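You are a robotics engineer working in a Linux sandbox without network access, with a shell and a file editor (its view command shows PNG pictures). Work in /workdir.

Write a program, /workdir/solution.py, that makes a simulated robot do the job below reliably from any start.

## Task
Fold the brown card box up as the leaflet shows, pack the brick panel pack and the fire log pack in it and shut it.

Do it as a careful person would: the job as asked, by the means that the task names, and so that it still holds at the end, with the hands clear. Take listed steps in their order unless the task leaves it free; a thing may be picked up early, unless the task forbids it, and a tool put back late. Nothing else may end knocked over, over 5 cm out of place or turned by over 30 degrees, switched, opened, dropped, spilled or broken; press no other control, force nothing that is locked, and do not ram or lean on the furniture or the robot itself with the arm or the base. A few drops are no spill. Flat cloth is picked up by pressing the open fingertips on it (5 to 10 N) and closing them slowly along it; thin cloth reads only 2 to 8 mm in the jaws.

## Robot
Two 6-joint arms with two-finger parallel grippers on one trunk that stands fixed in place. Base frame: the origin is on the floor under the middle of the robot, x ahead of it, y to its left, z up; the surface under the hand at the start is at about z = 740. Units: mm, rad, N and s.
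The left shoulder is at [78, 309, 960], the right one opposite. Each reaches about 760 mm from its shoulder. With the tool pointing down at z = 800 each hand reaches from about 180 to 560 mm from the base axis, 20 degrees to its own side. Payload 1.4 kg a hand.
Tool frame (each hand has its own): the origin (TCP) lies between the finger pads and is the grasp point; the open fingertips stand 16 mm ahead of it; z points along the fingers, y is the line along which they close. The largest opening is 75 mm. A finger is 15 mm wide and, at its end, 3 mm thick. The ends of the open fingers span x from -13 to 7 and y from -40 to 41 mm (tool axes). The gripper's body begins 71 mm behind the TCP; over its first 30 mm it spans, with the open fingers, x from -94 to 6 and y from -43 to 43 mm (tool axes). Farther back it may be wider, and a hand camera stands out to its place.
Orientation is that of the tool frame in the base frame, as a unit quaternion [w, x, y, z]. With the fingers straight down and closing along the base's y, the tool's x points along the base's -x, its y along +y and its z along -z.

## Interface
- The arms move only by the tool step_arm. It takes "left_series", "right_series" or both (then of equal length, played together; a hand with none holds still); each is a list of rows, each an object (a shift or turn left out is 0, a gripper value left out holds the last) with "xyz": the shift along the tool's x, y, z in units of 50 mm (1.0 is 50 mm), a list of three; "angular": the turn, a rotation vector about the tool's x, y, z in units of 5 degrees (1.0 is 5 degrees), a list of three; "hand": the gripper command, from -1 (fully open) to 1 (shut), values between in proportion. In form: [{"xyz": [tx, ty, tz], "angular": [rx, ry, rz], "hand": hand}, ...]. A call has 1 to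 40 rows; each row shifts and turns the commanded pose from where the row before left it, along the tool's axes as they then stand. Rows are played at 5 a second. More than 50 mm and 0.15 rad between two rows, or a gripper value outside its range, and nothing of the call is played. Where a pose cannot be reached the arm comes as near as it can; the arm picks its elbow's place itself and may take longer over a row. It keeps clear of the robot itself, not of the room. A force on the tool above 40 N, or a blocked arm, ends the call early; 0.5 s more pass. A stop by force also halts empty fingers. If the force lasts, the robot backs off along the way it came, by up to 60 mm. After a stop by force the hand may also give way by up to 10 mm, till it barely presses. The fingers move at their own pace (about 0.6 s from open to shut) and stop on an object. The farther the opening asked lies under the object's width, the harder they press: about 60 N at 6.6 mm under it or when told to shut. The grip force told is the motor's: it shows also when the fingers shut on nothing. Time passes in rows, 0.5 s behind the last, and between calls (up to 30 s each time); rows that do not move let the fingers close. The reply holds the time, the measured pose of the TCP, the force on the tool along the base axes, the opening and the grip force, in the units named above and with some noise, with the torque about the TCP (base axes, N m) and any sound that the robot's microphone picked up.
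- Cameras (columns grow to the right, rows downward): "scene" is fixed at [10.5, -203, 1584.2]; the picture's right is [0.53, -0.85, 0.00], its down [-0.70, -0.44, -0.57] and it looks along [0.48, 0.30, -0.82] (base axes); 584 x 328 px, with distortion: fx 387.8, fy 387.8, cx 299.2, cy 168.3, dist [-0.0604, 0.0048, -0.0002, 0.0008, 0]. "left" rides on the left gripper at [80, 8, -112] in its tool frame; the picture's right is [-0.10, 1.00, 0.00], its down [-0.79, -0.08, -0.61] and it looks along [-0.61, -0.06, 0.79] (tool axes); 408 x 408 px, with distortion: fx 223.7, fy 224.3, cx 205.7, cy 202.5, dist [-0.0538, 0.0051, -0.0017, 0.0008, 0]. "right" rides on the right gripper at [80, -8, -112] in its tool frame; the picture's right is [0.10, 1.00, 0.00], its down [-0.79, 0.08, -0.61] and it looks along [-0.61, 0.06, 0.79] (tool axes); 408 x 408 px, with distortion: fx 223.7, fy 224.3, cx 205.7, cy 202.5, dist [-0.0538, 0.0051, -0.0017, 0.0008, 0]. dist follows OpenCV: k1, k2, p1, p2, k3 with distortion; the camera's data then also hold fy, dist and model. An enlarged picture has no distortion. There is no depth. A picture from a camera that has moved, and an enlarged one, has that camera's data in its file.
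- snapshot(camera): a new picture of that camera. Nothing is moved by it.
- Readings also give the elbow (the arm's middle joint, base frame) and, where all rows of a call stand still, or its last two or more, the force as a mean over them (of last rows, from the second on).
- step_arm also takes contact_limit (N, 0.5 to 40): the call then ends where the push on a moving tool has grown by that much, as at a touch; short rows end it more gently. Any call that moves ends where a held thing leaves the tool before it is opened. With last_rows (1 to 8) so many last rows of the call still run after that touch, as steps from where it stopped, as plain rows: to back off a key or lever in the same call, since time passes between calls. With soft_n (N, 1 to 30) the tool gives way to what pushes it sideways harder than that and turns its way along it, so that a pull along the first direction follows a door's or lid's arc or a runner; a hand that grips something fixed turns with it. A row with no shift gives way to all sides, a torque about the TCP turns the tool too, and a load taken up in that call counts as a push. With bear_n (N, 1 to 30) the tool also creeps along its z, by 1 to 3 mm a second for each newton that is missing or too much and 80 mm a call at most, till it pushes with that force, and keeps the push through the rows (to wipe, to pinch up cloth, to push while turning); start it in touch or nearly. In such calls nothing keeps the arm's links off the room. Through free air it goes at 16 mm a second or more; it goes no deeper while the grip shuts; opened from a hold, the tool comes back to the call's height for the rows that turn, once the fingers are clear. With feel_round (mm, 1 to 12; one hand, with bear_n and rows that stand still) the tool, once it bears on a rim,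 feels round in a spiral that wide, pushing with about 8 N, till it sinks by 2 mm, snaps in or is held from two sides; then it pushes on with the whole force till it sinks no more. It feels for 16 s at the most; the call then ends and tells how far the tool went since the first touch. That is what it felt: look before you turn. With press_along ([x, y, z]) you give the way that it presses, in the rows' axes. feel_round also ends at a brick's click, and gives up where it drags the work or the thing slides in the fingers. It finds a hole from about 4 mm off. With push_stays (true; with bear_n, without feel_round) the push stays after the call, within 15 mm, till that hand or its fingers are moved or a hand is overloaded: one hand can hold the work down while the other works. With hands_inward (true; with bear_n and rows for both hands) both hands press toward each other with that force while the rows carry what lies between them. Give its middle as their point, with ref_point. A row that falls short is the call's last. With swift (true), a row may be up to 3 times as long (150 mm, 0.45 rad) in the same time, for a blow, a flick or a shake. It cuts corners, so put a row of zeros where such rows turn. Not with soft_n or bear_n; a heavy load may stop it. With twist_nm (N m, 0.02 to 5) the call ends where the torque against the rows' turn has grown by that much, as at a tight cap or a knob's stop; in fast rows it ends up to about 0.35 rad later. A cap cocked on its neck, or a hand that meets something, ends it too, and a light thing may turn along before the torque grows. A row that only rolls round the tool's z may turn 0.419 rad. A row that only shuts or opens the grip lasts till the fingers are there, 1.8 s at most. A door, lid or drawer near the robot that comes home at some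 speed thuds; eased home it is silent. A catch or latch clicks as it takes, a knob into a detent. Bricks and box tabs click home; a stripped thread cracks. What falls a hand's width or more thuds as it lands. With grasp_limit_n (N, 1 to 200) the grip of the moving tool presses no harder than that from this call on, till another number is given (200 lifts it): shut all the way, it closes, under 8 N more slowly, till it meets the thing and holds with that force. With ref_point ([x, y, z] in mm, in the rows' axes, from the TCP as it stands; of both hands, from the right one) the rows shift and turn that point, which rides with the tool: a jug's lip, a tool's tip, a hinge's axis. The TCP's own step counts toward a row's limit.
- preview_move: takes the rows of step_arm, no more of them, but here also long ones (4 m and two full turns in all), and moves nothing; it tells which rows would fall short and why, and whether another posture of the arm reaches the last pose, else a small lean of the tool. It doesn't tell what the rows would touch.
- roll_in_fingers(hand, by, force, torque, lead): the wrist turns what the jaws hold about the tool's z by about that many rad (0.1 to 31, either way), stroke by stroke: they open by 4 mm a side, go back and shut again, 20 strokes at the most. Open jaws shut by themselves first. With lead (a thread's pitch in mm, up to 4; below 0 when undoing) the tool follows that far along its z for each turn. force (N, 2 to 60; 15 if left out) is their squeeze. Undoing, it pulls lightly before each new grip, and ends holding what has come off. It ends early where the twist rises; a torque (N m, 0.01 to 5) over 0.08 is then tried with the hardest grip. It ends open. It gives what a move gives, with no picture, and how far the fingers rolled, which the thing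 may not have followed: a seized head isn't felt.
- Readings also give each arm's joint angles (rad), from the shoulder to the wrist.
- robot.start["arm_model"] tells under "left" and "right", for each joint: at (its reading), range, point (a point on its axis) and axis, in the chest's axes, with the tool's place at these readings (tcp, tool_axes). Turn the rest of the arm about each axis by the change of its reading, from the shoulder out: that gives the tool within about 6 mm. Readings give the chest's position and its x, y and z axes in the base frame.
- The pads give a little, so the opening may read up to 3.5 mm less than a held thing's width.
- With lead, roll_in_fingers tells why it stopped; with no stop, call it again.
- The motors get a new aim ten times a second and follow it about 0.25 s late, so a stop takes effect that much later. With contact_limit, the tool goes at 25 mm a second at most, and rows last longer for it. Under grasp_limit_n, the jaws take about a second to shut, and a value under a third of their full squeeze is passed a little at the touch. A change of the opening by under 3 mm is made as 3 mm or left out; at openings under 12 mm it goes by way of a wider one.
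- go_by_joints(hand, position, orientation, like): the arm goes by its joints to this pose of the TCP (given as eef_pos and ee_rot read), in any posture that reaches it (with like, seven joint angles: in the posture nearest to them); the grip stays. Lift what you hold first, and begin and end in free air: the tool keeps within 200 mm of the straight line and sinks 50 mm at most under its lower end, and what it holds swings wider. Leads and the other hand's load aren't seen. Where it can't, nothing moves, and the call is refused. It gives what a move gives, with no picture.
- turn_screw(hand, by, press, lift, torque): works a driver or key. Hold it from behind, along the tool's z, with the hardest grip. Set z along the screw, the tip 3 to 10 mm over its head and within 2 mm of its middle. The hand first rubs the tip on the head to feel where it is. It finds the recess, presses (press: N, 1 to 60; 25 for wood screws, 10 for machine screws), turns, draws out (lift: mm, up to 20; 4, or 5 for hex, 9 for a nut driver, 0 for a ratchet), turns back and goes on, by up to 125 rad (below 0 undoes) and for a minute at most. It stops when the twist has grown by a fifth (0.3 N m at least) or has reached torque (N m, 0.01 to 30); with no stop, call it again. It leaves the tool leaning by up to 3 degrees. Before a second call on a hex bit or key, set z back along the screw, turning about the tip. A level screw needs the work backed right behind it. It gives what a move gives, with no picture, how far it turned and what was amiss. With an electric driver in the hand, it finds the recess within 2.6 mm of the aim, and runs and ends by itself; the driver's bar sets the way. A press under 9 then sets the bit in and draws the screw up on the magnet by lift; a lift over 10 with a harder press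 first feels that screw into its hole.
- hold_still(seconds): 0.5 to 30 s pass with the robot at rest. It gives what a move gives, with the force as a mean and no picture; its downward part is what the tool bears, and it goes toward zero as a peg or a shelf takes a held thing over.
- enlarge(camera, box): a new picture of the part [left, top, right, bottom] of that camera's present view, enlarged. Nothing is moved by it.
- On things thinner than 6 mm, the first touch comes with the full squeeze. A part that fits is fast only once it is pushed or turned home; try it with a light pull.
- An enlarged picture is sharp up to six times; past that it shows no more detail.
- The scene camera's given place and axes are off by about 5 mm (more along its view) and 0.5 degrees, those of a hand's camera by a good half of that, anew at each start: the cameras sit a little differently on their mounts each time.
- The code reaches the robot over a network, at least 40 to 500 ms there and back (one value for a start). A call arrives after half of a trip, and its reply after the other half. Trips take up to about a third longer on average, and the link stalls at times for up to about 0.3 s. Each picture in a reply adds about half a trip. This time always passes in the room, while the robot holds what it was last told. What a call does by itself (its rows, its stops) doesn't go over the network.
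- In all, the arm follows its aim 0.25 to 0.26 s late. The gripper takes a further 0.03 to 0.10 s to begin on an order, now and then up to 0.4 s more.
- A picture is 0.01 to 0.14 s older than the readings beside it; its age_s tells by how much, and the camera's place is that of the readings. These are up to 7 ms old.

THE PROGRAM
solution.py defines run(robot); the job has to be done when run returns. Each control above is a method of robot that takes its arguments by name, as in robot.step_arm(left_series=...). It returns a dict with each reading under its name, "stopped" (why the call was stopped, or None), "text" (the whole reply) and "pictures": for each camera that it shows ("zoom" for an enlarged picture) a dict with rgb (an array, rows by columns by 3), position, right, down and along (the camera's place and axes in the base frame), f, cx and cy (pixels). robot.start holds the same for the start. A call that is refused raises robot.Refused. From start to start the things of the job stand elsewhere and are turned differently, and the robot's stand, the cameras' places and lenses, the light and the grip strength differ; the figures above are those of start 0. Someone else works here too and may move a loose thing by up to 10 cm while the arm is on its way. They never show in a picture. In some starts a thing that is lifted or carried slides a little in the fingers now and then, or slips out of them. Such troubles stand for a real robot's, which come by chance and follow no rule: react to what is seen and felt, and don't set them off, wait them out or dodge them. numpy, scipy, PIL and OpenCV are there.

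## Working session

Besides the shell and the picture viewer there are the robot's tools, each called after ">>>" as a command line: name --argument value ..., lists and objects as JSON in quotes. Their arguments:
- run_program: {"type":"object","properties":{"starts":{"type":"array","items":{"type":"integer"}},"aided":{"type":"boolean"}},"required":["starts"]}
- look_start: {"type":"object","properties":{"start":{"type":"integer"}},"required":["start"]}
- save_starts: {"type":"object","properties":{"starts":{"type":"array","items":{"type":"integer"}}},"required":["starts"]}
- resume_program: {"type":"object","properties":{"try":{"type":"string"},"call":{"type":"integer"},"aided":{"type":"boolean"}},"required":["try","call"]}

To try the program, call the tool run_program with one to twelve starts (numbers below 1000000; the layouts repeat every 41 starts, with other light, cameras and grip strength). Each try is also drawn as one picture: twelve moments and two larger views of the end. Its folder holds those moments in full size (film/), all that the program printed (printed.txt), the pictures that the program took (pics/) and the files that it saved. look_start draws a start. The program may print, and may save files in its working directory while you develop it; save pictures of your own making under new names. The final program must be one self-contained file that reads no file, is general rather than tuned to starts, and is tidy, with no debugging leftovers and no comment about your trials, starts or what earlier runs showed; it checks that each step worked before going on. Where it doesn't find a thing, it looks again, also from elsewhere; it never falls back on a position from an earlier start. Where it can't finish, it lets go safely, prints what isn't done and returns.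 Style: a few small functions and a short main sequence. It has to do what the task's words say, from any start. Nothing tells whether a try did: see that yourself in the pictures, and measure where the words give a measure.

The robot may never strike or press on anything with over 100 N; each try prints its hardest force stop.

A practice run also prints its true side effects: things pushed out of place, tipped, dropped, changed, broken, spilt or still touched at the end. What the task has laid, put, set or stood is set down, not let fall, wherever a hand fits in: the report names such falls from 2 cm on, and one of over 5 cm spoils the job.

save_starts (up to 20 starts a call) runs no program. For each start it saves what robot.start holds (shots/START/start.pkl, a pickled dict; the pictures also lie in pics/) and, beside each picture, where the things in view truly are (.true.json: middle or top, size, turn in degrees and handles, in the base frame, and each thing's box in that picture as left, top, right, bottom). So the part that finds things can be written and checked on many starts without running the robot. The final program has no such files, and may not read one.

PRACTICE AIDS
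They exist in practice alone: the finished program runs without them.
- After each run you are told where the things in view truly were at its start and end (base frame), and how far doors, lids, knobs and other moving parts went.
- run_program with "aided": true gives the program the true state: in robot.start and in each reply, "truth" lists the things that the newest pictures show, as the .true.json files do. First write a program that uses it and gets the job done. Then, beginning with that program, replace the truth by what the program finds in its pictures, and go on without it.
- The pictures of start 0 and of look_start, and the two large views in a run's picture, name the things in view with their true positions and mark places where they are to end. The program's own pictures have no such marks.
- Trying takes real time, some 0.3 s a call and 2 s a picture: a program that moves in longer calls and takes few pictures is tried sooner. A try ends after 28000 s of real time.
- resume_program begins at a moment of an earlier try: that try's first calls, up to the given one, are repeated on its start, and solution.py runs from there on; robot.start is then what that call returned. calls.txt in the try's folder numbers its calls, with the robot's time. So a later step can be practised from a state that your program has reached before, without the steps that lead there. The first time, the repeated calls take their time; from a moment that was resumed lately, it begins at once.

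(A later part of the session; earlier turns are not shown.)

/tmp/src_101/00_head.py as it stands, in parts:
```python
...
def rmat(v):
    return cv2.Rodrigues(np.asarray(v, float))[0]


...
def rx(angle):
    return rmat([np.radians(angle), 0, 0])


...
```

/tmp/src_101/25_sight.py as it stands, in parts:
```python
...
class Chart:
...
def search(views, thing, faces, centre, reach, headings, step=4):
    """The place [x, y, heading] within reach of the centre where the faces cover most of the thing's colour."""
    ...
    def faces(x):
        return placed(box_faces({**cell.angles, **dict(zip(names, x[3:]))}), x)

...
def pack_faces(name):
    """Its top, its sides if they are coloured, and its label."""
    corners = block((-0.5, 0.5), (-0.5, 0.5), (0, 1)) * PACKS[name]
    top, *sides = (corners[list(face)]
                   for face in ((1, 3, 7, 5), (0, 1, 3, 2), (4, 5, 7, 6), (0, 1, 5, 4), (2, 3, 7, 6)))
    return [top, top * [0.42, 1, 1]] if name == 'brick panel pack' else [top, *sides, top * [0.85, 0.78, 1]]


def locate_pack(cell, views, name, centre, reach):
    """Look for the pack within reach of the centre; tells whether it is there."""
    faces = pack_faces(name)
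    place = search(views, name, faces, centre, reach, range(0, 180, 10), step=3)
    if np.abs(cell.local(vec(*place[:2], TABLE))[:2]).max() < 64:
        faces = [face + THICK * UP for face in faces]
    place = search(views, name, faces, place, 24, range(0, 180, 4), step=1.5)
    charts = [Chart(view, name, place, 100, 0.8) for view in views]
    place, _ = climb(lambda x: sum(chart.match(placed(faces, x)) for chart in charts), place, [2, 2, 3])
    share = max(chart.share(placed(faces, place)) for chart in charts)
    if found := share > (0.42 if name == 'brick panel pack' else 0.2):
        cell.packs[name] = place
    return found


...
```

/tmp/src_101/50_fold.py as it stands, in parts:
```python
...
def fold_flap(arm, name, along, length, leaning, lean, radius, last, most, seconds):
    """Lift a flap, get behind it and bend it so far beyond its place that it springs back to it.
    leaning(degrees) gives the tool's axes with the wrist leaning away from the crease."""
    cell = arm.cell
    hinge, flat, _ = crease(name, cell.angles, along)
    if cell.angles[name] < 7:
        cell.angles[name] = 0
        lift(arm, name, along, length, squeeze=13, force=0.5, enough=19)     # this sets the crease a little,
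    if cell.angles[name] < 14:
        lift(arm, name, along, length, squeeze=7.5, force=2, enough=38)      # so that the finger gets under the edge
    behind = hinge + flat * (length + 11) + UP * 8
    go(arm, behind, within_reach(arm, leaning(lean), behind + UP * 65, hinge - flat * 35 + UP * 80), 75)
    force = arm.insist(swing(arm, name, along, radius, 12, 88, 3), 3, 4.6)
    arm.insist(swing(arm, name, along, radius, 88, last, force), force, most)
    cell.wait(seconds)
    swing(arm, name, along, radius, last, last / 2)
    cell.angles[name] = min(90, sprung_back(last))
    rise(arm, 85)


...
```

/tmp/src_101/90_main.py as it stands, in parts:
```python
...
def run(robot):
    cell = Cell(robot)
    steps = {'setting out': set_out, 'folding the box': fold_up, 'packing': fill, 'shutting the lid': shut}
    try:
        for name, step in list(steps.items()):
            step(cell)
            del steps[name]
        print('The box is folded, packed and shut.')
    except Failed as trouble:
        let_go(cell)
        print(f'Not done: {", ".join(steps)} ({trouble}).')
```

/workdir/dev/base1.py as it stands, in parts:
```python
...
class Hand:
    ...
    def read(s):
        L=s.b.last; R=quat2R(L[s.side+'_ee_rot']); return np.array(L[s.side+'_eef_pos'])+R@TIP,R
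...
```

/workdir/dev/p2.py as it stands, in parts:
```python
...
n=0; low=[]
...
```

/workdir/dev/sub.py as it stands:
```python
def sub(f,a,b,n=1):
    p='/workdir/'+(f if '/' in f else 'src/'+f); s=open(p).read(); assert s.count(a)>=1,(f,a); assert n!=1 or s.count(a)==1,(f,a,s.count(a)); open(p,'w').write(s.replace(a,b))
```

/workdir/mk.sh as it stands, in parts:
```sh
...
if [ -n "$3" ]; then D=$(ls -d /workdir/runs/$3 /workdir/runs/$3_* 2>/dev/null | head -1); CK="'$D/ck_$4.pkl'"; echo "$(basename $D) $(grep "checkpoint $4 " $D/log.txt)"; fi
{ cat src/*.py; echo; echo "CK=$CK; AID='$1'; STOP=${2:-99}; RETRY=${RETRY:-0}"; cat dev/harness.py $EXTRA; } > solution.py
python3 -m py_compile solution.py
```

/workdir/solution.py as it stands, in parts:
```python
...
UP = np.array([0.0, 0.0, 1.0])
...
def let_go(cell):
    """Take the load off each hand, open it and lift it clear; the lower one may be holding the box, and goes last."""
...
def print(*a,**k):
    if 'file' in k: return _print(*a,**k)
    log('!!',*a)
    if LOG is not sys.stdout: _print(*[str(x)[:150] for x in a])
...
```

```bash
cd /workdir; python3 - <<'E'
exec(open('dev/sub.py').read())
sub('src/25_sight.py','''    faces = pack_faces(name)
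    place = search(views, name, faces, centre, reach, range(0, 180, 10), step=3)
''','''    faces = pack_faces(name)
    rough = faces[:-1] + [faces[-1] * [0.7, 0.7, 1]]        # a smaller label forgives the coarse steps
    place = search(views, name, rough, centre, reach, range(0, 180, 10), step=3)
''')
sub('src/25_sight.py',"else 0.2):","else 0.32):")
sub('src/50_fold.py',"(length + 11) + UP * 8","(length + 11) + UP * 6.5")
sub('src/90_main.py','''    except Failed as trouble:
        let_go(cell)''','''    except Exception as trouble:
        let_go(cell)''')
E
RETRY=99 ./mk.sh "box pack map" 99; ./drys.sh 0 13 >/dev/null; tail -qn1 /tmp/dry_0.txt /tmp/dry_13.txt; grep -h '!!\|Error' /tmp/dry_0.txt /tmp/dry_13.txt
cat > final.sh <<'E'
#!/bin/bash
# the finished program: the sources alone
cd /workdir; python3 - <<'PY'
import glob,re
s='\n\n\n'.join(open(f).read().strip('\n') for f in sorted(glob.glob('src/*.py')))+'\n'
open('solution.py','w').write(re.sub(r'\n{4,}','\n\n\n',s))
PY
python3 -m py_compile solution.py
E
chmod +x final.sh; ./final.sh; wc solution.py; grep -n -i -E 'open\(|truth|pickle|start [0-9]|trial|debug|TODO' solution.py; python3 - <<'E'
import ast,re
s=open('/workdir/solution.py').read(); t=ast.parse(s)
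names=[n.name for n in ast.walk(t) if isinstance(n,(ast.FunctionDef,ast.ClassDef))]+[x.id for n in t.body if isinstance(n,ast.Assign) for x in n.targets if isinstance(x,ast.Name)]
print('unused:',[n for n in set(names) if len(re.findall(rf'\b{n}\b',s))<2])
E
cp -r src /tmp/src_102
```

```text
 > DONE {}
 > DONE {}
 1582 10176 75366 solution.py
unused: ['rx']
```

```bash
cd /workdir; ls; ls src; cat final.sh; grep -n "\brx\b" -r src dev/*.py | head -20
```

```text
__pycache__
dev
dry.sh
drys.sh
final.sh
geo0.py
lg.sh
lgs.sh
lifts.sh
lk.sh
mk.sh
mv.sh
off.sh
pics
runs
shots
sl.sh
sm.sh
solution.py
src
src_old1
src_old2
start0
xl.sh
xl2.sh
00_head.py
05_model.py
08_hand.py
10_arm.py
20_cell.py
25_sight.py
28_moves.py
30_calib.py
40_packs.py
50_fold.py
90_main.py
#!/bin/bash
# the finished program: the sources alone
cd /workdir; python3 - <<'PY'
import glob,re
s='\n\n\n'.join(open(f).read().strip('\n') for f in sorted(glob.glob('src/*.py')))+'\n'
open('solution.py','w').write(re.sub(r'\n{4,}','\n\n\n',s))
PY
python3 -m py_compile solution.py
src/00_head.py:38:def rx(angle):
dev/base0.py:7:def rx(d): return Rot.from_euler('x',d,degrees=True).as_matrix()
dev/base1.py:9:def rx(d): return Rot.from_euler('x',d,degrees=True).as_matrix()
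dev/e1.py:12:        b.go(left=([400,100,960],rz(a)@DOWN),right=([400,-60,900],rx(90)@rz(0)@DOWN),hand=hand)
dev/e3.py:3:    RL=b.Rb@rx(-30)@rz(-30)@DOWN; RR=b.Rb@rx(30)@DOWN
```

```bash
cd /workdir; sed -n 1,70p src/00_head.py; grep -n "rx(" dev/harness* dev/*.py mk.sh | head; cat mk.sh
```

```text
"""Fold the card box as the leaflet shows, pack the two packs and shut the lid. Units: mm, N, s; angles in degrees
unless they are joint angles or rotation vectors (rad)."""
import re

import cv2
import numpy as np
from scipy.optimize import least_squares
from scipy.spatial import cKDTree
from scipy.spatial.distance import cdist
from scipy.spatial.transform import Rotation as Rot

TABLE = 740.0
UP = np.array([0.0, 0.0, 1.0])
DOWN = np.diag([-1.0, 1.0, -1.0])       # the tool pointing straight down, its camera toward the robot
TIP = np.array([0.0, 0.0, 16.0])        # the end of the shut fingers in the tool frame


class Failed(Exception):
    """A step did not work and could not be made good."""


def vec(*values):
    return np.array(values, float)


def unit(v):
    return v / (np.linalg.norm(v, axis=-1, keepdims=True) + 1e-12)


def rmat(v):
    return cv2.Rodrigues(np.asarray(v, float))[0]


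def rvec(R):
    return Rot.from_matrix(R).as_rotvec()


def rx(angle):
    return rmat([np.radians(angle), 0, 0])


def ry(angle):
    return rmat([0, np.radians(angle), 0])


def rz(angle):
    return rmat([0, 0, np.radians(angle)])


def cosd(angle):
    return np.cos(np.radians(angle))


def sind(angle):
    return np.sin(np.radians(angle))


dev/base0.py:7:def rx(d): return Rot.from_euler('x',d,degrees=True).as_matrix()
dev/base1.py:9:def rx(d): return Rot.from_euler('x',d,degrees=True).as_matrix()
dev/e1.py:12:        b.go(left=([400,100,960],rz(a)@DOWN),right=([400,-60,900],rx(90)@rz(0)@DOWN),hand=hand)
dev/e3.py:3:    RL=b.Rb@rx(-30)@rz(-30)@DOWN; RR=b.Rb@rx(30)@DOWN
#!/bin/bash
# mk.sh "box pack map" STOP [run-prefix checkpoint] ; EXTRA=file adds dev code
cd /workdir
CK=None
if [ -n "$3" ]; then D=$(ls -d /workdir/runs/$3 /workdir/runs/$3_* 2>/dev/null | head -1); CK="'$D/ck_$4.pkl'"; echo "$(basename $D) $(grep "checkpoint $4 " $D/log.txt)"; fi
{ cat src/*.py; echo; echo "CK=$CK; AID='$1'; STOP=${2:-99}; RETRY=${RETRY:-0}"; cat dev/harness.py $EXTRA; } > solution.py
python3 -m py_compile solution.py
```

```bash
cd /workdir; python3 - <<'PY'
exec(open('dev/sub.py').read())
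sub('src/00_head.py','''def rx(angle):
    return rmat([np.radians(angle), 0, 0])


''','')
PY
grep -n "rx" dev/harness.py | head; ./final.sh; wc -l solution.py; sed -n 1,520p solution.py
```

```text
1578 solution.py
"""Fold the card box as the leaflet shows, pack the two packs and shut the lid. Units: mm, N, s; angles in degrees
unless they are joint angles or rotation vectors (rad)."""
import re

import cv2
import numpy as np
from scipy.optimize import least_squares
from scipy.spatial import cKDTree
from scipy.spatial.distance import cdist
from scipy.spatial.transform import Rotation as Rot

TABLE = 740.0
UP = np.array([0.0, 0.0, 1.0])
DOWN = np.diag([-1.0, 1.0, -1.0])       # the tool pointing straight down, its camera toward the robot
TIP = np.array([0.0, 0.0, 16.0])        # the end of the shut fingers in the tool frame


class Failed(Exception):
    """A step did not work and could not be made good."""


def vec(*values):
    return np.array(values, float)


def unit(v):
    return v / (np.linalg.norm(v, axis=-1, keepdims=True) + 1e-12)


def rmat(v):
    return cv2.Rodrigues(np.asarray(v, float))[0]


def rvec(R):
    return Rot.from_matrix(R).as_rotvec()


def ry(angle):
    return rmat([0, np.radians(angle), 0])


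def rz(angle):
    return rmat([0, 0, np.radians(angle)])


def cosd(angle):
    return np.cos(np.radians(angle))


def sind(angle):
    return np.sin(np.radians(angle))


# ---------------------------------------------------------------- shapes

THICK = 2.8
PACKS = {'brick panel pack': (81, 48, 16), 'fire log pack': (62, 42, 17)}


def mirrored(half):
    return half + [(u, -v) for u, v in half[::-1]]


def box_panels():
    """name: (parent, a point of the crease, its axis, outline).
    In the box frame, u runs from the front wall to the lid and v to the left."""
    panels = {
        'floor': (None, (0, 0), (0, 0), mirrored([(-64, 76.5), (64, 76.5)])),
        'front': ('floor', (-64, 0), (0, 1), mirrored([(-115, 77), (-64, 77)])),
        'top': ('front', (-115, 0), (0, 1), mirrored([(-122, 73.5), (-115, 73.5)])),
        'inner': ('top', (-122, 0), (0, 1), mirrored([(-170, 24), (-173, 26.5), (-173, 57.5), (-170, 60),
                                                       (-170, 70.5), (-122, 73.5)])),
        'back': ('floor', (64, 0), (0, -1), mirrored([(64, 76.3), (115, 76.3)])),
        'lid': ('back', (115, 0), (0, -1), mirrored([(115, 72.3), (233, 72.3)])),
        'tuck': ('lid', (233, 0), (0, -1), mirrored([(233, 66.5), (275.5, 55)]))}
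    side = [(-61, 76.5), (61, 76.5), (61, 127.3), (-61, 127.3)]
    ear = [(61, 79.5), (119.4, 79.5), (119.4, 114.8), (100, 125.2), (61, 125.2)]
    wing = [(121.3, 72), (226, 72), (210, 114.3), (168, 114.3),
            (153, 106.2), (139.7, 97.8), (130.5, 89.8), (124.4, 81.3)]
    for s, name in ((1, 'left'), (-1, 'right')):
        panels[name + ' side'] = ('floor', (0, 76.5 * s), (s, 0), [(u, v * s) for u, v in side])
        panels[name + ' front ear'] = (name + ' side', (-61, 0), (0, 1), [(-u, v * s) for u, v in ear])
        panels[name + ' back ear'] = (name + ' side', (61, 0), (0, -1), [(u, v * s) for u, v in ear])
        panels[name + ' wing'] = ('lid', (0, 72 * s), (s, 0), [(u, v * s) for u, v in wing])
    return panels


PANELS = box_panels()
SLOTS = [[(-59, 23.5 * s), (-54.5, 23.5 * s), (-54.5, 60 * s), (-59, 60 * s)] for s in (1, -1)]


def panel_frames(angles):
    """name: (R, t) that takes the panel from the flat blank to its place in the box frame."""
    frames = {'floor': (np.eye(3), np.zeros(3))}
    for name, (parent, point, axis, _) in PANELS.items():
        if parent:
            (R, t), point = frames[parent], vec(*point, THICK / 2)
            turn = rmat(vec(*axis, 0) * np.radians(angles.get(name, 0)))
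            frames[name] = (R @ turn, t + R @ (point - turn @ point))
    return frames


def crease(name, angles, along=0):
    """A point of the panel's crease, and the way in which the panel points when flat and when folded square."""
    parent, point, axis, _ = PANELS[name]
    R, t = panel_frames(angles)[parent]
    return R @ (vec(*point, THICK / 2) + along * np.abs(vec(*axis, 0))) + t, R @ np.cross(UP, vec(*axis, 0)), R @ UP


def project(pic, P, pose=None):
    pos, R = pose if pose is not None else cam_pose(pic)
    d = (P - pos) @ R
    z = np.maximum(d[..., 2], 1e-3)
    x, y = d[..., 0] / z, d[..., 1] / z
    if 'dist' in pic:
        k1, k2, p1, p2 = pic['dist'][:4]
        r2 = np.minimum(x * x + y * y, 4.0)
        g = 1 + k1 * r2 + k2 * r2 * r2
        x, y = x * g + 2 * p1 * x * y + p2 * (r2 + 2 * x * x), y * g + p1 * (r2 + 2 * y * y) + 2 * p2 * x * y
    return np.stack([pic['f'] * x + pic['cx'], pic.get('fy', pic['f']) * y + pic['cy']], -1)


def cam_pose(pic):
    return np.array(pic['position']), Rot.from_matrix(np.array([pic['right'], pic['down'], pic['along']]).T).as_matrix()


def block(xs, ys, zs):
    return np.array([(x, y, z) for x in xs for y in ys for z in zs], float)


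def hand_solids(opening):
    """The hand as convex pieces, in tool axes from the tip."""
    sections = [(0, -5, 3), (-26, -29, 6), (-48, -50, 15), (-65, -93, 23.5), (-82, -93, 23.5)]   # z, least x, thickness
    solids = [np.vstack([block((x, 6.5), (s * opening / 2, s * (opening / 2 + t)), (z,)) for z, x, t in pair])
              for s in (1, -1) for pair in zip(sections, sections[1:])]
    return solids + [block((-90, 7), (-44, 44), (-78, -102)), block((-93, -15), (-29, 29), (-102, -160))]


CAMERA_SOLIDS = [block((60, 108), (-30, 30), (-112, -160)), block((-20, 80), (-8, 8), (-140, -160))]


def tool(lean_x=0, lean_y=0, roll=0):
    """Tool axes: rolled from DOWN, then with the wrist leaning by so much toward x and y."""
    return rmat(np.radians(vec(-lean_y, lean_x, 0))) @ rz(roll) @ DOWN


def crosswise(*attitude):
    """Such tool axes of the room, in the frame of the box when it lies crosswise with its lid to the left."""
    return rz(-90) @ tool(*attitude)


def foremost(R, way, y=(-3, 3)):
    """The corner of the fingers' end that lies foremost along the way, from the tip."""
    corners = block((-5, 6.5), y, (0,)) @ R.T
    return corners[np.argmax(corners @ way)]


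# ---------------------------------------------------------------- arms

JOINTS = [0, 1, 3, 4, 5, 6]
STIFFNESS = vec(80, 80, 80, 10, 10, 10) * 1000          # N mm / rad
SLACK = np.radians([0.16, 0.03, 0, 0.08, 0.12, 0.12])   # half the play between a motor and its link
DEAD_BAND = np.radians([0.5, 1.3, 0.9, 0.75, 0.8, 0.6])  # first guess of how far friction keeps a joint from its aim


class Arm:
    """One arm: its kinematics, its calibration, and rows that make up for the friction in its joints."""

    def __init__(self, cell, side, start):
        self.cell, self.side, self.sign = cell, side, 1 if side == 'left' else -1
        model, chest = start['arm_model'][side], np.array(start['chest position'])
        self.rest = np.array(model['at'])[JOINTS]
        self.limits = np.array(model['range'])[JOINTS]
        self.points = np.array(model['point'])[JOINTS] + chest
        self.axes = unit(np.array(model['axis'])[JOINTS])
        self.rest_R = Rot.from_matrix(np.array(model['tool_axes']).T).as_matrix()
        self.rest_tip = np.array(model['tcp']) + chest + self.rest_R @ TIP
        position, R = cam_pose(start['pictures'][side])
        self.mount = self.given_mount = (self.rest_R.T @ (position - self.rest_tip), self.rest_R.T @ R)
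        self.offset = np.zeros(6)                       # true joint angles less the readings
        self.base = (np.zeros(3), np.eye(3))            # how the arm's foot is truly shifted and tilted
        self.lag = np.array([-DEAD_BAND, DEAD_BAND])    # aim less reading after a move backward, forward
        self.goal = self.rest.copy()                    # where the joints are meant to be (as read)
        self.aim = self.rest.copy()                     # where they are told to be
        self.way = np.zeros(6)                          # the way in which each joint last went
        self.turned = self.rest.copy()                  # where it began to go that way
        self.load = np.zeros(6)                         # how far its aim lies beyond its goal, to push
        self.grip = 75.0

    @property
    def other(self):
        return self.cell.arms[self.sign > 0]

    def fk(self, q):
        """Tip, tool axes, and a point and the axis of each joint."""
        R, t, points, axes = np.eye(3), np.zeros(3), [], []
        for point, axis, turn in zip(self.points, self.axes, q - self.rest):
            points.append(R @ point + t)
            axes.append(R @ axis)
            Ri = rmat(axis * turn)
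            t, R = t + R @ (point - Ri @ point), R @ Ri
        return R @ self.rest_tip + t, R @ self.rest_R, np.array(points), np.array(axes)

    def truly(self, q):
        """What fk gives, for the arm as it truly stands at these readings."""
        sag = vec(0, 0.007 * np.sin(q[1]), 0, 0.013 * np.sin(q[1:4].sum()) * np.sin(q[4]), 0, 0)
        tip, R, points, axes = self.fk(q + self.offset + sag)
        foot, (shift, tilt) = self.points[0], self.base
        return foot + shift + tilt @ (tip - foot), tilt @ R, foot + shift + (points - foot) @ tilt.T, axes @ tilt.T

    def ik(self, p, R, q, margin=0.06):
        """Joint readings near q that truly put the tip at (p, R), and by how many mm they miss it."""
        low, high = self.limits[:, 0] + margin, self.limits[:, 1] - margin
        low[2] = 0.42
        for _ in range(40):
            tip, axes_now, points, axes = self.truly(q)
            error = np.r_[p - tip, 150 * cv2.Rodrigues(R @ axes_now.T)[0].ravel()]
            if np.linalg.norm(error) < 0.05:
                break
            J = np.vstack([np.cross(axes, tip - points).T, 150 * axes.T])
            step = np.linalg.solve(J.T @ J + 30 * np.eye(6), J.T @ error)
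            if (stuck := np.where(step < 0, q <= low, q >= high)).any():
                J = J * ~stuck
                step = np.linalg.solve(J.T @ J + 30 * np.eye(6), J.T @ error)
            before, q = q, np.clip(q + step * min(1, 0.5 / np.abs(step).max()), low, high)
            if np.abs(q - before).max() < 1e-4:
                break
        return q, np.linalg.norm(error)

    def motors(self):
        return np.array(self.cell.last[self.side + '_joint angles'])[JOINTS]

    def joints(self):
        return np.clip(self.turned, self.motors() - SLACK, self.motors() + SLACK)

    def pose(self):
        return self.truly(self.joints())[:2]

    def meant(self):
        return self.truly(self.goal)[:2]

    def camera(self, q):
        tip, R = self.truly(q)[:2]
        return tip + R @ self.mount[0], R @ self.mount[1]

    def line(self, poses, pace, tolerance=3):
        """Joint goals along straight lines through the poses, pace mm apart."""
        (p0, R0), q, goals = self.meant(), self.goal, []
        for p, R in poses:
            R = R0 if R is None else R
            turn = rvec(R0.T @ R)
            n = int(max(1, np.ceil(np.linalg.norm(p - p0) / pace),
                        np.ceil(np.linalg.norm(turn) / min(0.1, pace / 150))))
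            for s in np.arange(1, n + 1) / n:
                q, miss = self.ik(p0 + (p - p0) * s, R0 @ rmat(turn * s), q)
                if miss > tolerance:
                    raise Failed(f'the {self.side} arm cannot reach {np.round(p)}')
                goals.append(q)
            p0, R0 = p, R
        return goals

    def sweep(self, q, pace=35):
        """Joint goals on the straight way in joint space to q, easing out."""
        poses = [self.fk(self.goal + (q - self.goal) * s)[:2] for s in np.linspace(0, 1, 9)]
        length = max(max(np.linalg.norm(b[0] - a[0]) / pace, np.linalg.norm(rvec(a[1].T @ b[1])) / 0.1)
                     for a, b in zip(poses, poses[1:])) * 8
        shares = np.arange(1, int(length) + 2) / (int(length) + 1)
        shares = np.r_[shares[:-1], 1 - shares[0] / 3, 1]
        return [self.goal + (q - self.goal) * s for s in shares]

    def command(self, aim, grip):
        """The rows of step_arm that take the commanded pose to these joint angles."""
        start, (p0, R0), (p1, R1) = self.aim, self.fk(self.aim)[:2], self.fk(aim)[:2]
        count, rows = 1 + int(max(np.linalg.norm(p1 - p0) / 46, np.linalg.norm(rvec(R0.T @ R1)) / 0.14)), []
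        for share in np.arange(1, count + 1) / count:
            p1, R1 = self.fk(start + (aim - start) * share)[:2]
            rows.append({'xyz': list(R0.T @ (p1 - R1 @ TIP - p0 + R0 @ TIP) / 50),
                         'angular': list(np.degrees(rvec(R0.T @ R1)) / 5)})
            p0, R0 = p1, R1
        self.aim = aim
        if grip is not None:
            rows[0]['hand'] = 1 - grip / 37.5
        return rows

    def give(self, q, push):
        """How far the joints' aim has to lie beyond q for the tip to push with that force."""
        tip, _, points, axes = self.truly(q)
        return np.cross(axes, tip - points) @ push / STIFFNESS

    def rows(self, goals, push=None, fixed_way=None):
        """Rows that take the joints through the goals, led by the friction's lag, pushing with the force `push`."""
        rows = []
        for q in goals:
            load = np.zeros(6) if push is None else self.give(q, push)
            step, strain = q - self.goal, load - self.load
            way = np.where(np.abs(step) > 4e-4, np.sign(step),
                           np.where(np.abs(strain) > 2e-3, np.sign(strain), self.way))
            way = way if fixed_way is None else fixed_way
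            self.turned, self.way, self.load = np.where(way != self.way, self.goal, self.turned), way, load
            lead = load + self.lag.mean(0) + way * (self.lag[1] - self.lag[0]) / 2
            rows.append([np.clip(q + lead, self.limits[:, 0] + 0.02, self.limits[:, 1] - 0.02), None])
            self.goal = q
        return rows

    def run(self, goals, push=None, grip=None, rest=1):
        self.cell.play({self: self.with_grip(self.rows(goals, push), grip)}, rest)

    def clasp(self, force):
        """Shut the fingers with that force; tells the opening."""
        self.cell.play({self: self.with_grip([], 0)}, rest=7, grasp_limit_n=force)
        return self.cell.last[self.side + '_gripper_width']

    def with_grip(self, rows, grip=None):
        if grip is not None:
            rows = rows or [[self.aim, None]]
            rows[0][1] = self.grip = float(np.clip(grip, 0, 75))
        return rows

    def start_afresh(self):
        """In free air: make the commanded pose the measured one, since after a stop it is not known for sure."""
        here = self.motors()
        p, q, joints = (self.cell.last[self.side + name] for name in ('_eef_pos', '_ee_rot', '_joint angles'))
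        self.cell.last = self.cell.robot.go_by_joints(hand=self.side, position=p, orientation=q, like=joints)
        self.aim, self.goal = here, self.motors()

    def learn(self):
        """After a move through free air: note how far each joint lags its aim."""
        lag = self.aim - self.joints()
        for j in np.flatnonzero(self.way):
            k = int(self.way[j] > 0)
            guess = self.way[j] * DEAD_BAND[j]
            self.lag[k, j] += 0.7 * (np.clip(lag[j], guess - 0.02, guess + 0.02) - self.lag[k, j])

    def settle(self, tolerance=1.2, tries=4):
        """In free air: nudge the joints till the tip is where it is meant to be."""
        goal = self.goal
        for _ in range(tries):
            self.learn()
            if np.linalg.norm(self.pose()[0] - self.meant()[0]) < tolerance:
                break
            now = self.joints()
            self.goal = np.where(np.abs(goal - now) > 0.0015, now, goal)
            self.run([goal], rest=2)

    def move(self, *poses, pace=12, push=None, grip=None, settle=False):
        self.run(self.line(poses, pace), push, grip)
        if settle:
            self.settle()

    def travel(self, p, R, grip=None, settle=True):
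        q, miss = min((self.ik(p, R, seed) for seed in (self.goal, self.rest)), key=lambda found: max(found[1], 0.5))
        if miss > 3:
            raise Failed(f'the {self.side} arm cannot reach {np.round(p)}')
        self.run(self.sweep(q), grip=grip, rest=2)
        if settle:
            self.settle()

    def reaches(self, poses):
        q = self.rest
        for p, R in poses:
            q, miss = self.ik(p, R, q, margin=0.16)
            if miss > 0.5:
                return False
        return True

    def rows_through(self, steps, pace):
        """Rows through the steps (position, axes, force[, opening]) of the box frame."""
        cell, rows = self.cell, []
        for p, R, push, *grip in steps:
            goals = self.line([(cell.at(*p), None if R is None else cell.turn @ R)], pace)
            rows += self.with_grip(self.rows(goals, cell.turn @ push), *grip)
        return rows

    def follow(self, steps, pace=12, rest=1):
        self.cell.play({self: self.rows_through(steps, pace)}, rest)

    def insist(self, way, force, most):
        """Push harder along the way till the tip is where it is meant to be; tells the force that it took."""
        (tip, _, points, axes), way = self.truly(self.goal), self.cell.turn @ way
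        give = np.sum((np.cross(axes, tip - points) @ way) ** 2 / STIFFNESS)
        while (short := (tip - self.pose()[0]) @ way) > 1.5 and force < most:
            force = min(most, force + max(0.5, short / give))
            self.run([self.goal], push=way * force, rest=2)
        return force


class Cell:
    """The robot with both arms, its last readings, and what is known of the things on the table."""

    def __init__(self, robot):
        self.robot, self.last = robot, robot.start
        self.left, self.right = Arm(self, 'left', robot.start), Arm(self, 'right', robot.start)
        self.arms = (self.left, self.right)
        self.origin, self.turn = vec(450, 0, TABLE), np.eye(3)   # the box frame, till the box is found
        self.angles = dict.fromkeys(PANELS, 0.0)
        self.packs = {}                                          # name: [x, y, heading]
        self.obstacles = np.zeros((0, 3))
        self.near, self.edge = 0.0, 500.0                        # x of the table's near edge, y of its left one
        self.places = {}                                         # where the box is to lie for each part of the work
        self.middle = 0.0                                        # y of the place where the box is folded
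        self.white = {}                                          # camera: the colour of the table
        self.sessions = []                                       # the calibration's looks at the blank
        self.clicks = 0

    def play(self, series, rest=1, **options):
        """Play each arm's [aim, opening] together. What slides out between the fingers is no reason to stop."""
        count = max(map(len, series.values())) + rest
        series = {arm: rows + [[rows[-1][0], None]] * (count - len(rows)) for arm, rows in series.items()}
        done = 0
        while done < count:
            calls, ends, aims = {arm.side + '_series': [] for arm in series}, [], [arm.aim for arm in series]
            while done + len(ends) < count and max(ends, default=0) < 36:
                parts = [arm.command(*rows[done + len(ends)]) for arm, rows in series.items()]
                for rows, part in zip(calls.values(), parts):
                    rows += part + [{'xyz': [0, 0, 0]}] * (max(map(len, parts)) - len(part))
                ends.append(len(rows))
            try:
                self.last = self.robot.step_arm(**calls, **options)
            except self.robot.Refused as refusal:
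                for arm, aim in zip(series, aims):
                    arm.aim = aim
                raise Failed(f'a move was refused: {refusal}')
            self.clicks += self.last['text'].count('click')
            stop = self.last['stopped']
            if stop or 'out of reach' in self.last['text']:
                row = re.search(r'row (\d+)', stop or self.last['text'])
                done += sum(end < int(row.group(1)) for end in ends) if row else len(ends) - 1
                series = {arm: series.get(arm, [[arm.aim, None]] * count) for arm in self.arms}
                for arm, rows in series.items():                 # a stop leaves both arms aiming where they stand
                    arm.aim = arm.motors() if stop else rows[min(done, count - 1)][0]
                if not stop or 'left the tool' not in stop:
                    raise Failed('a move was stopped: ' + (stop or 'out of reach'))
            else:
                done += len(ends)

    def wait(self, seconds):
        self.last = self.robot.hold_still(seconds=seconds)

    def at(self, *p):
        return self.origin + self.turn @ vec(*p)

    def local(self, p):
        return (p - self.origin) @ self.turn

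    @property
    def heading(self):
        return np.degrees(np.arctan2(self.turn[1, 0], self.turn[0, 0]))

    @property
    def place(self):
        return vec(*self.origin[:2], self.heading)

    @place.setter
    def place(self, place):
        self.origin, self.turn = vec(*place[:2], TABLE), rz(place[2])


# ---------------------------------------------------------------- seeing

def sample(image, xy, interpolation=cv2.INTER_LINEAR):
    xy = xy.astype(np.float32)
    return cv2.remap(image, xy[..., 0], xy[..., 1], interpolation)


def ramp(value, low, high):
    return np.clip((value - low) / (high - low), 0, 1)


class View:
    """A new picture, the place of its camera, and its colours against those of the table."""

    def __init__(self, cell, arm=None):
        camera = arm.side if arm else 'scene'
        self.pic = cell.robot.snapshot(camera=camera)['pictures'][camera]
        self.arm, self.joints = arm, arm and arm.joints()
        self.pose = arm.camera(self.joints) if arm else cam_pose(self.pic)
        self.hidden = np.zeros(self.pic['rgb'].shape[:2], np.uint8)
        for solid in hand_solids(arm.grip) if arm else []:
            outline = project(self.pic, np.c_[solid[:, :2], np.maximum(solid[:, 2], -125)], arm.mount)
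            cv2.fillConvexPoly(self.hidden, cv2.convexHull(outline.clip(-999, 999).astype(np.int32)), 1)
        self.hidden = cv2.dilate(self.hidden, np.ones((15, 15)))
        self.measure(cell.white, camera)

    def measure(self, whites, camera):
        tone = np.log(cv2.GaussianBlur(self.pic['rgb'].astype(np.float32), (0, 0), 0.7) + 8)
        if camera not in whites:
            grey = tone[(np.ptp(tone, axis=-1) < 0.3) & (self.hidden == 0)]
            whites[camera] = np.median(grey[grey.sum(1) > np.percentile(grey.sum(1), 60)], 0)
        r, g, b = np.moveaxis(tone - whites[camera], -1, 0)
        self.warm, self.red, self.light = r - b, r - g, (r + g + b) / 3

    def likeness(self, thing):
        """For each pixel, up to 1 where it has the thing's colour; for card, down to -1 where it is grey."""
        if thing == 'brick panel pack':
            return ramp(self.red, 0.12, 0.25) * ramp(2 * self.red - self.warm, 0.04, 0.17)
        if thing == 'fire log pack':
            return ramp(-self.red, 0.03, 0.13) * ramp(-self.light, 0.2, 0.5)
        grey = (1 - ramp(np.abs(self.warm), 0.08, 0.34)) * (1 - ramp(np.abs(self.red), 0.08, 0.2))
        card = ramp(self.warm, 0.08, 0.34) * ramp(self.warm - 2 * self.red, -0.12, -0.02)
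        return (card - grey) * ramp(self.light, -1.4, -1.1)

    def values(self, image, points):
        """What the image holds where these points are seen; 0 where they are out of sight."""
        ahead = (points - self.pose[0]) @ self.pose[1]
        xy = project(self.pic, points, self.pose)
        xy[ahead[..., 2] < 0.6 * np.linalg.norm(ahead[..., :2], axis=-1)] = -9
        return sample((image * (self.hidden == 0)).astype(np.float32), xy)


def grid(centre, half, step):
    """Points on the table in a square round the centre; rows run along y."""
    ticks = np.arange(-(half // step), half // step + 1) * step
    x, y = np.meshgrid(centre[0] + ticks, centre[1] + ticks)
    return np.stack([x, y, np.full_like(x, TABLE, float)], -1)


class Chart:
    """A view's likeness to a thing, spread out on the table's plane."""

    def __init__(self, view, thing, centre, half, step):
```

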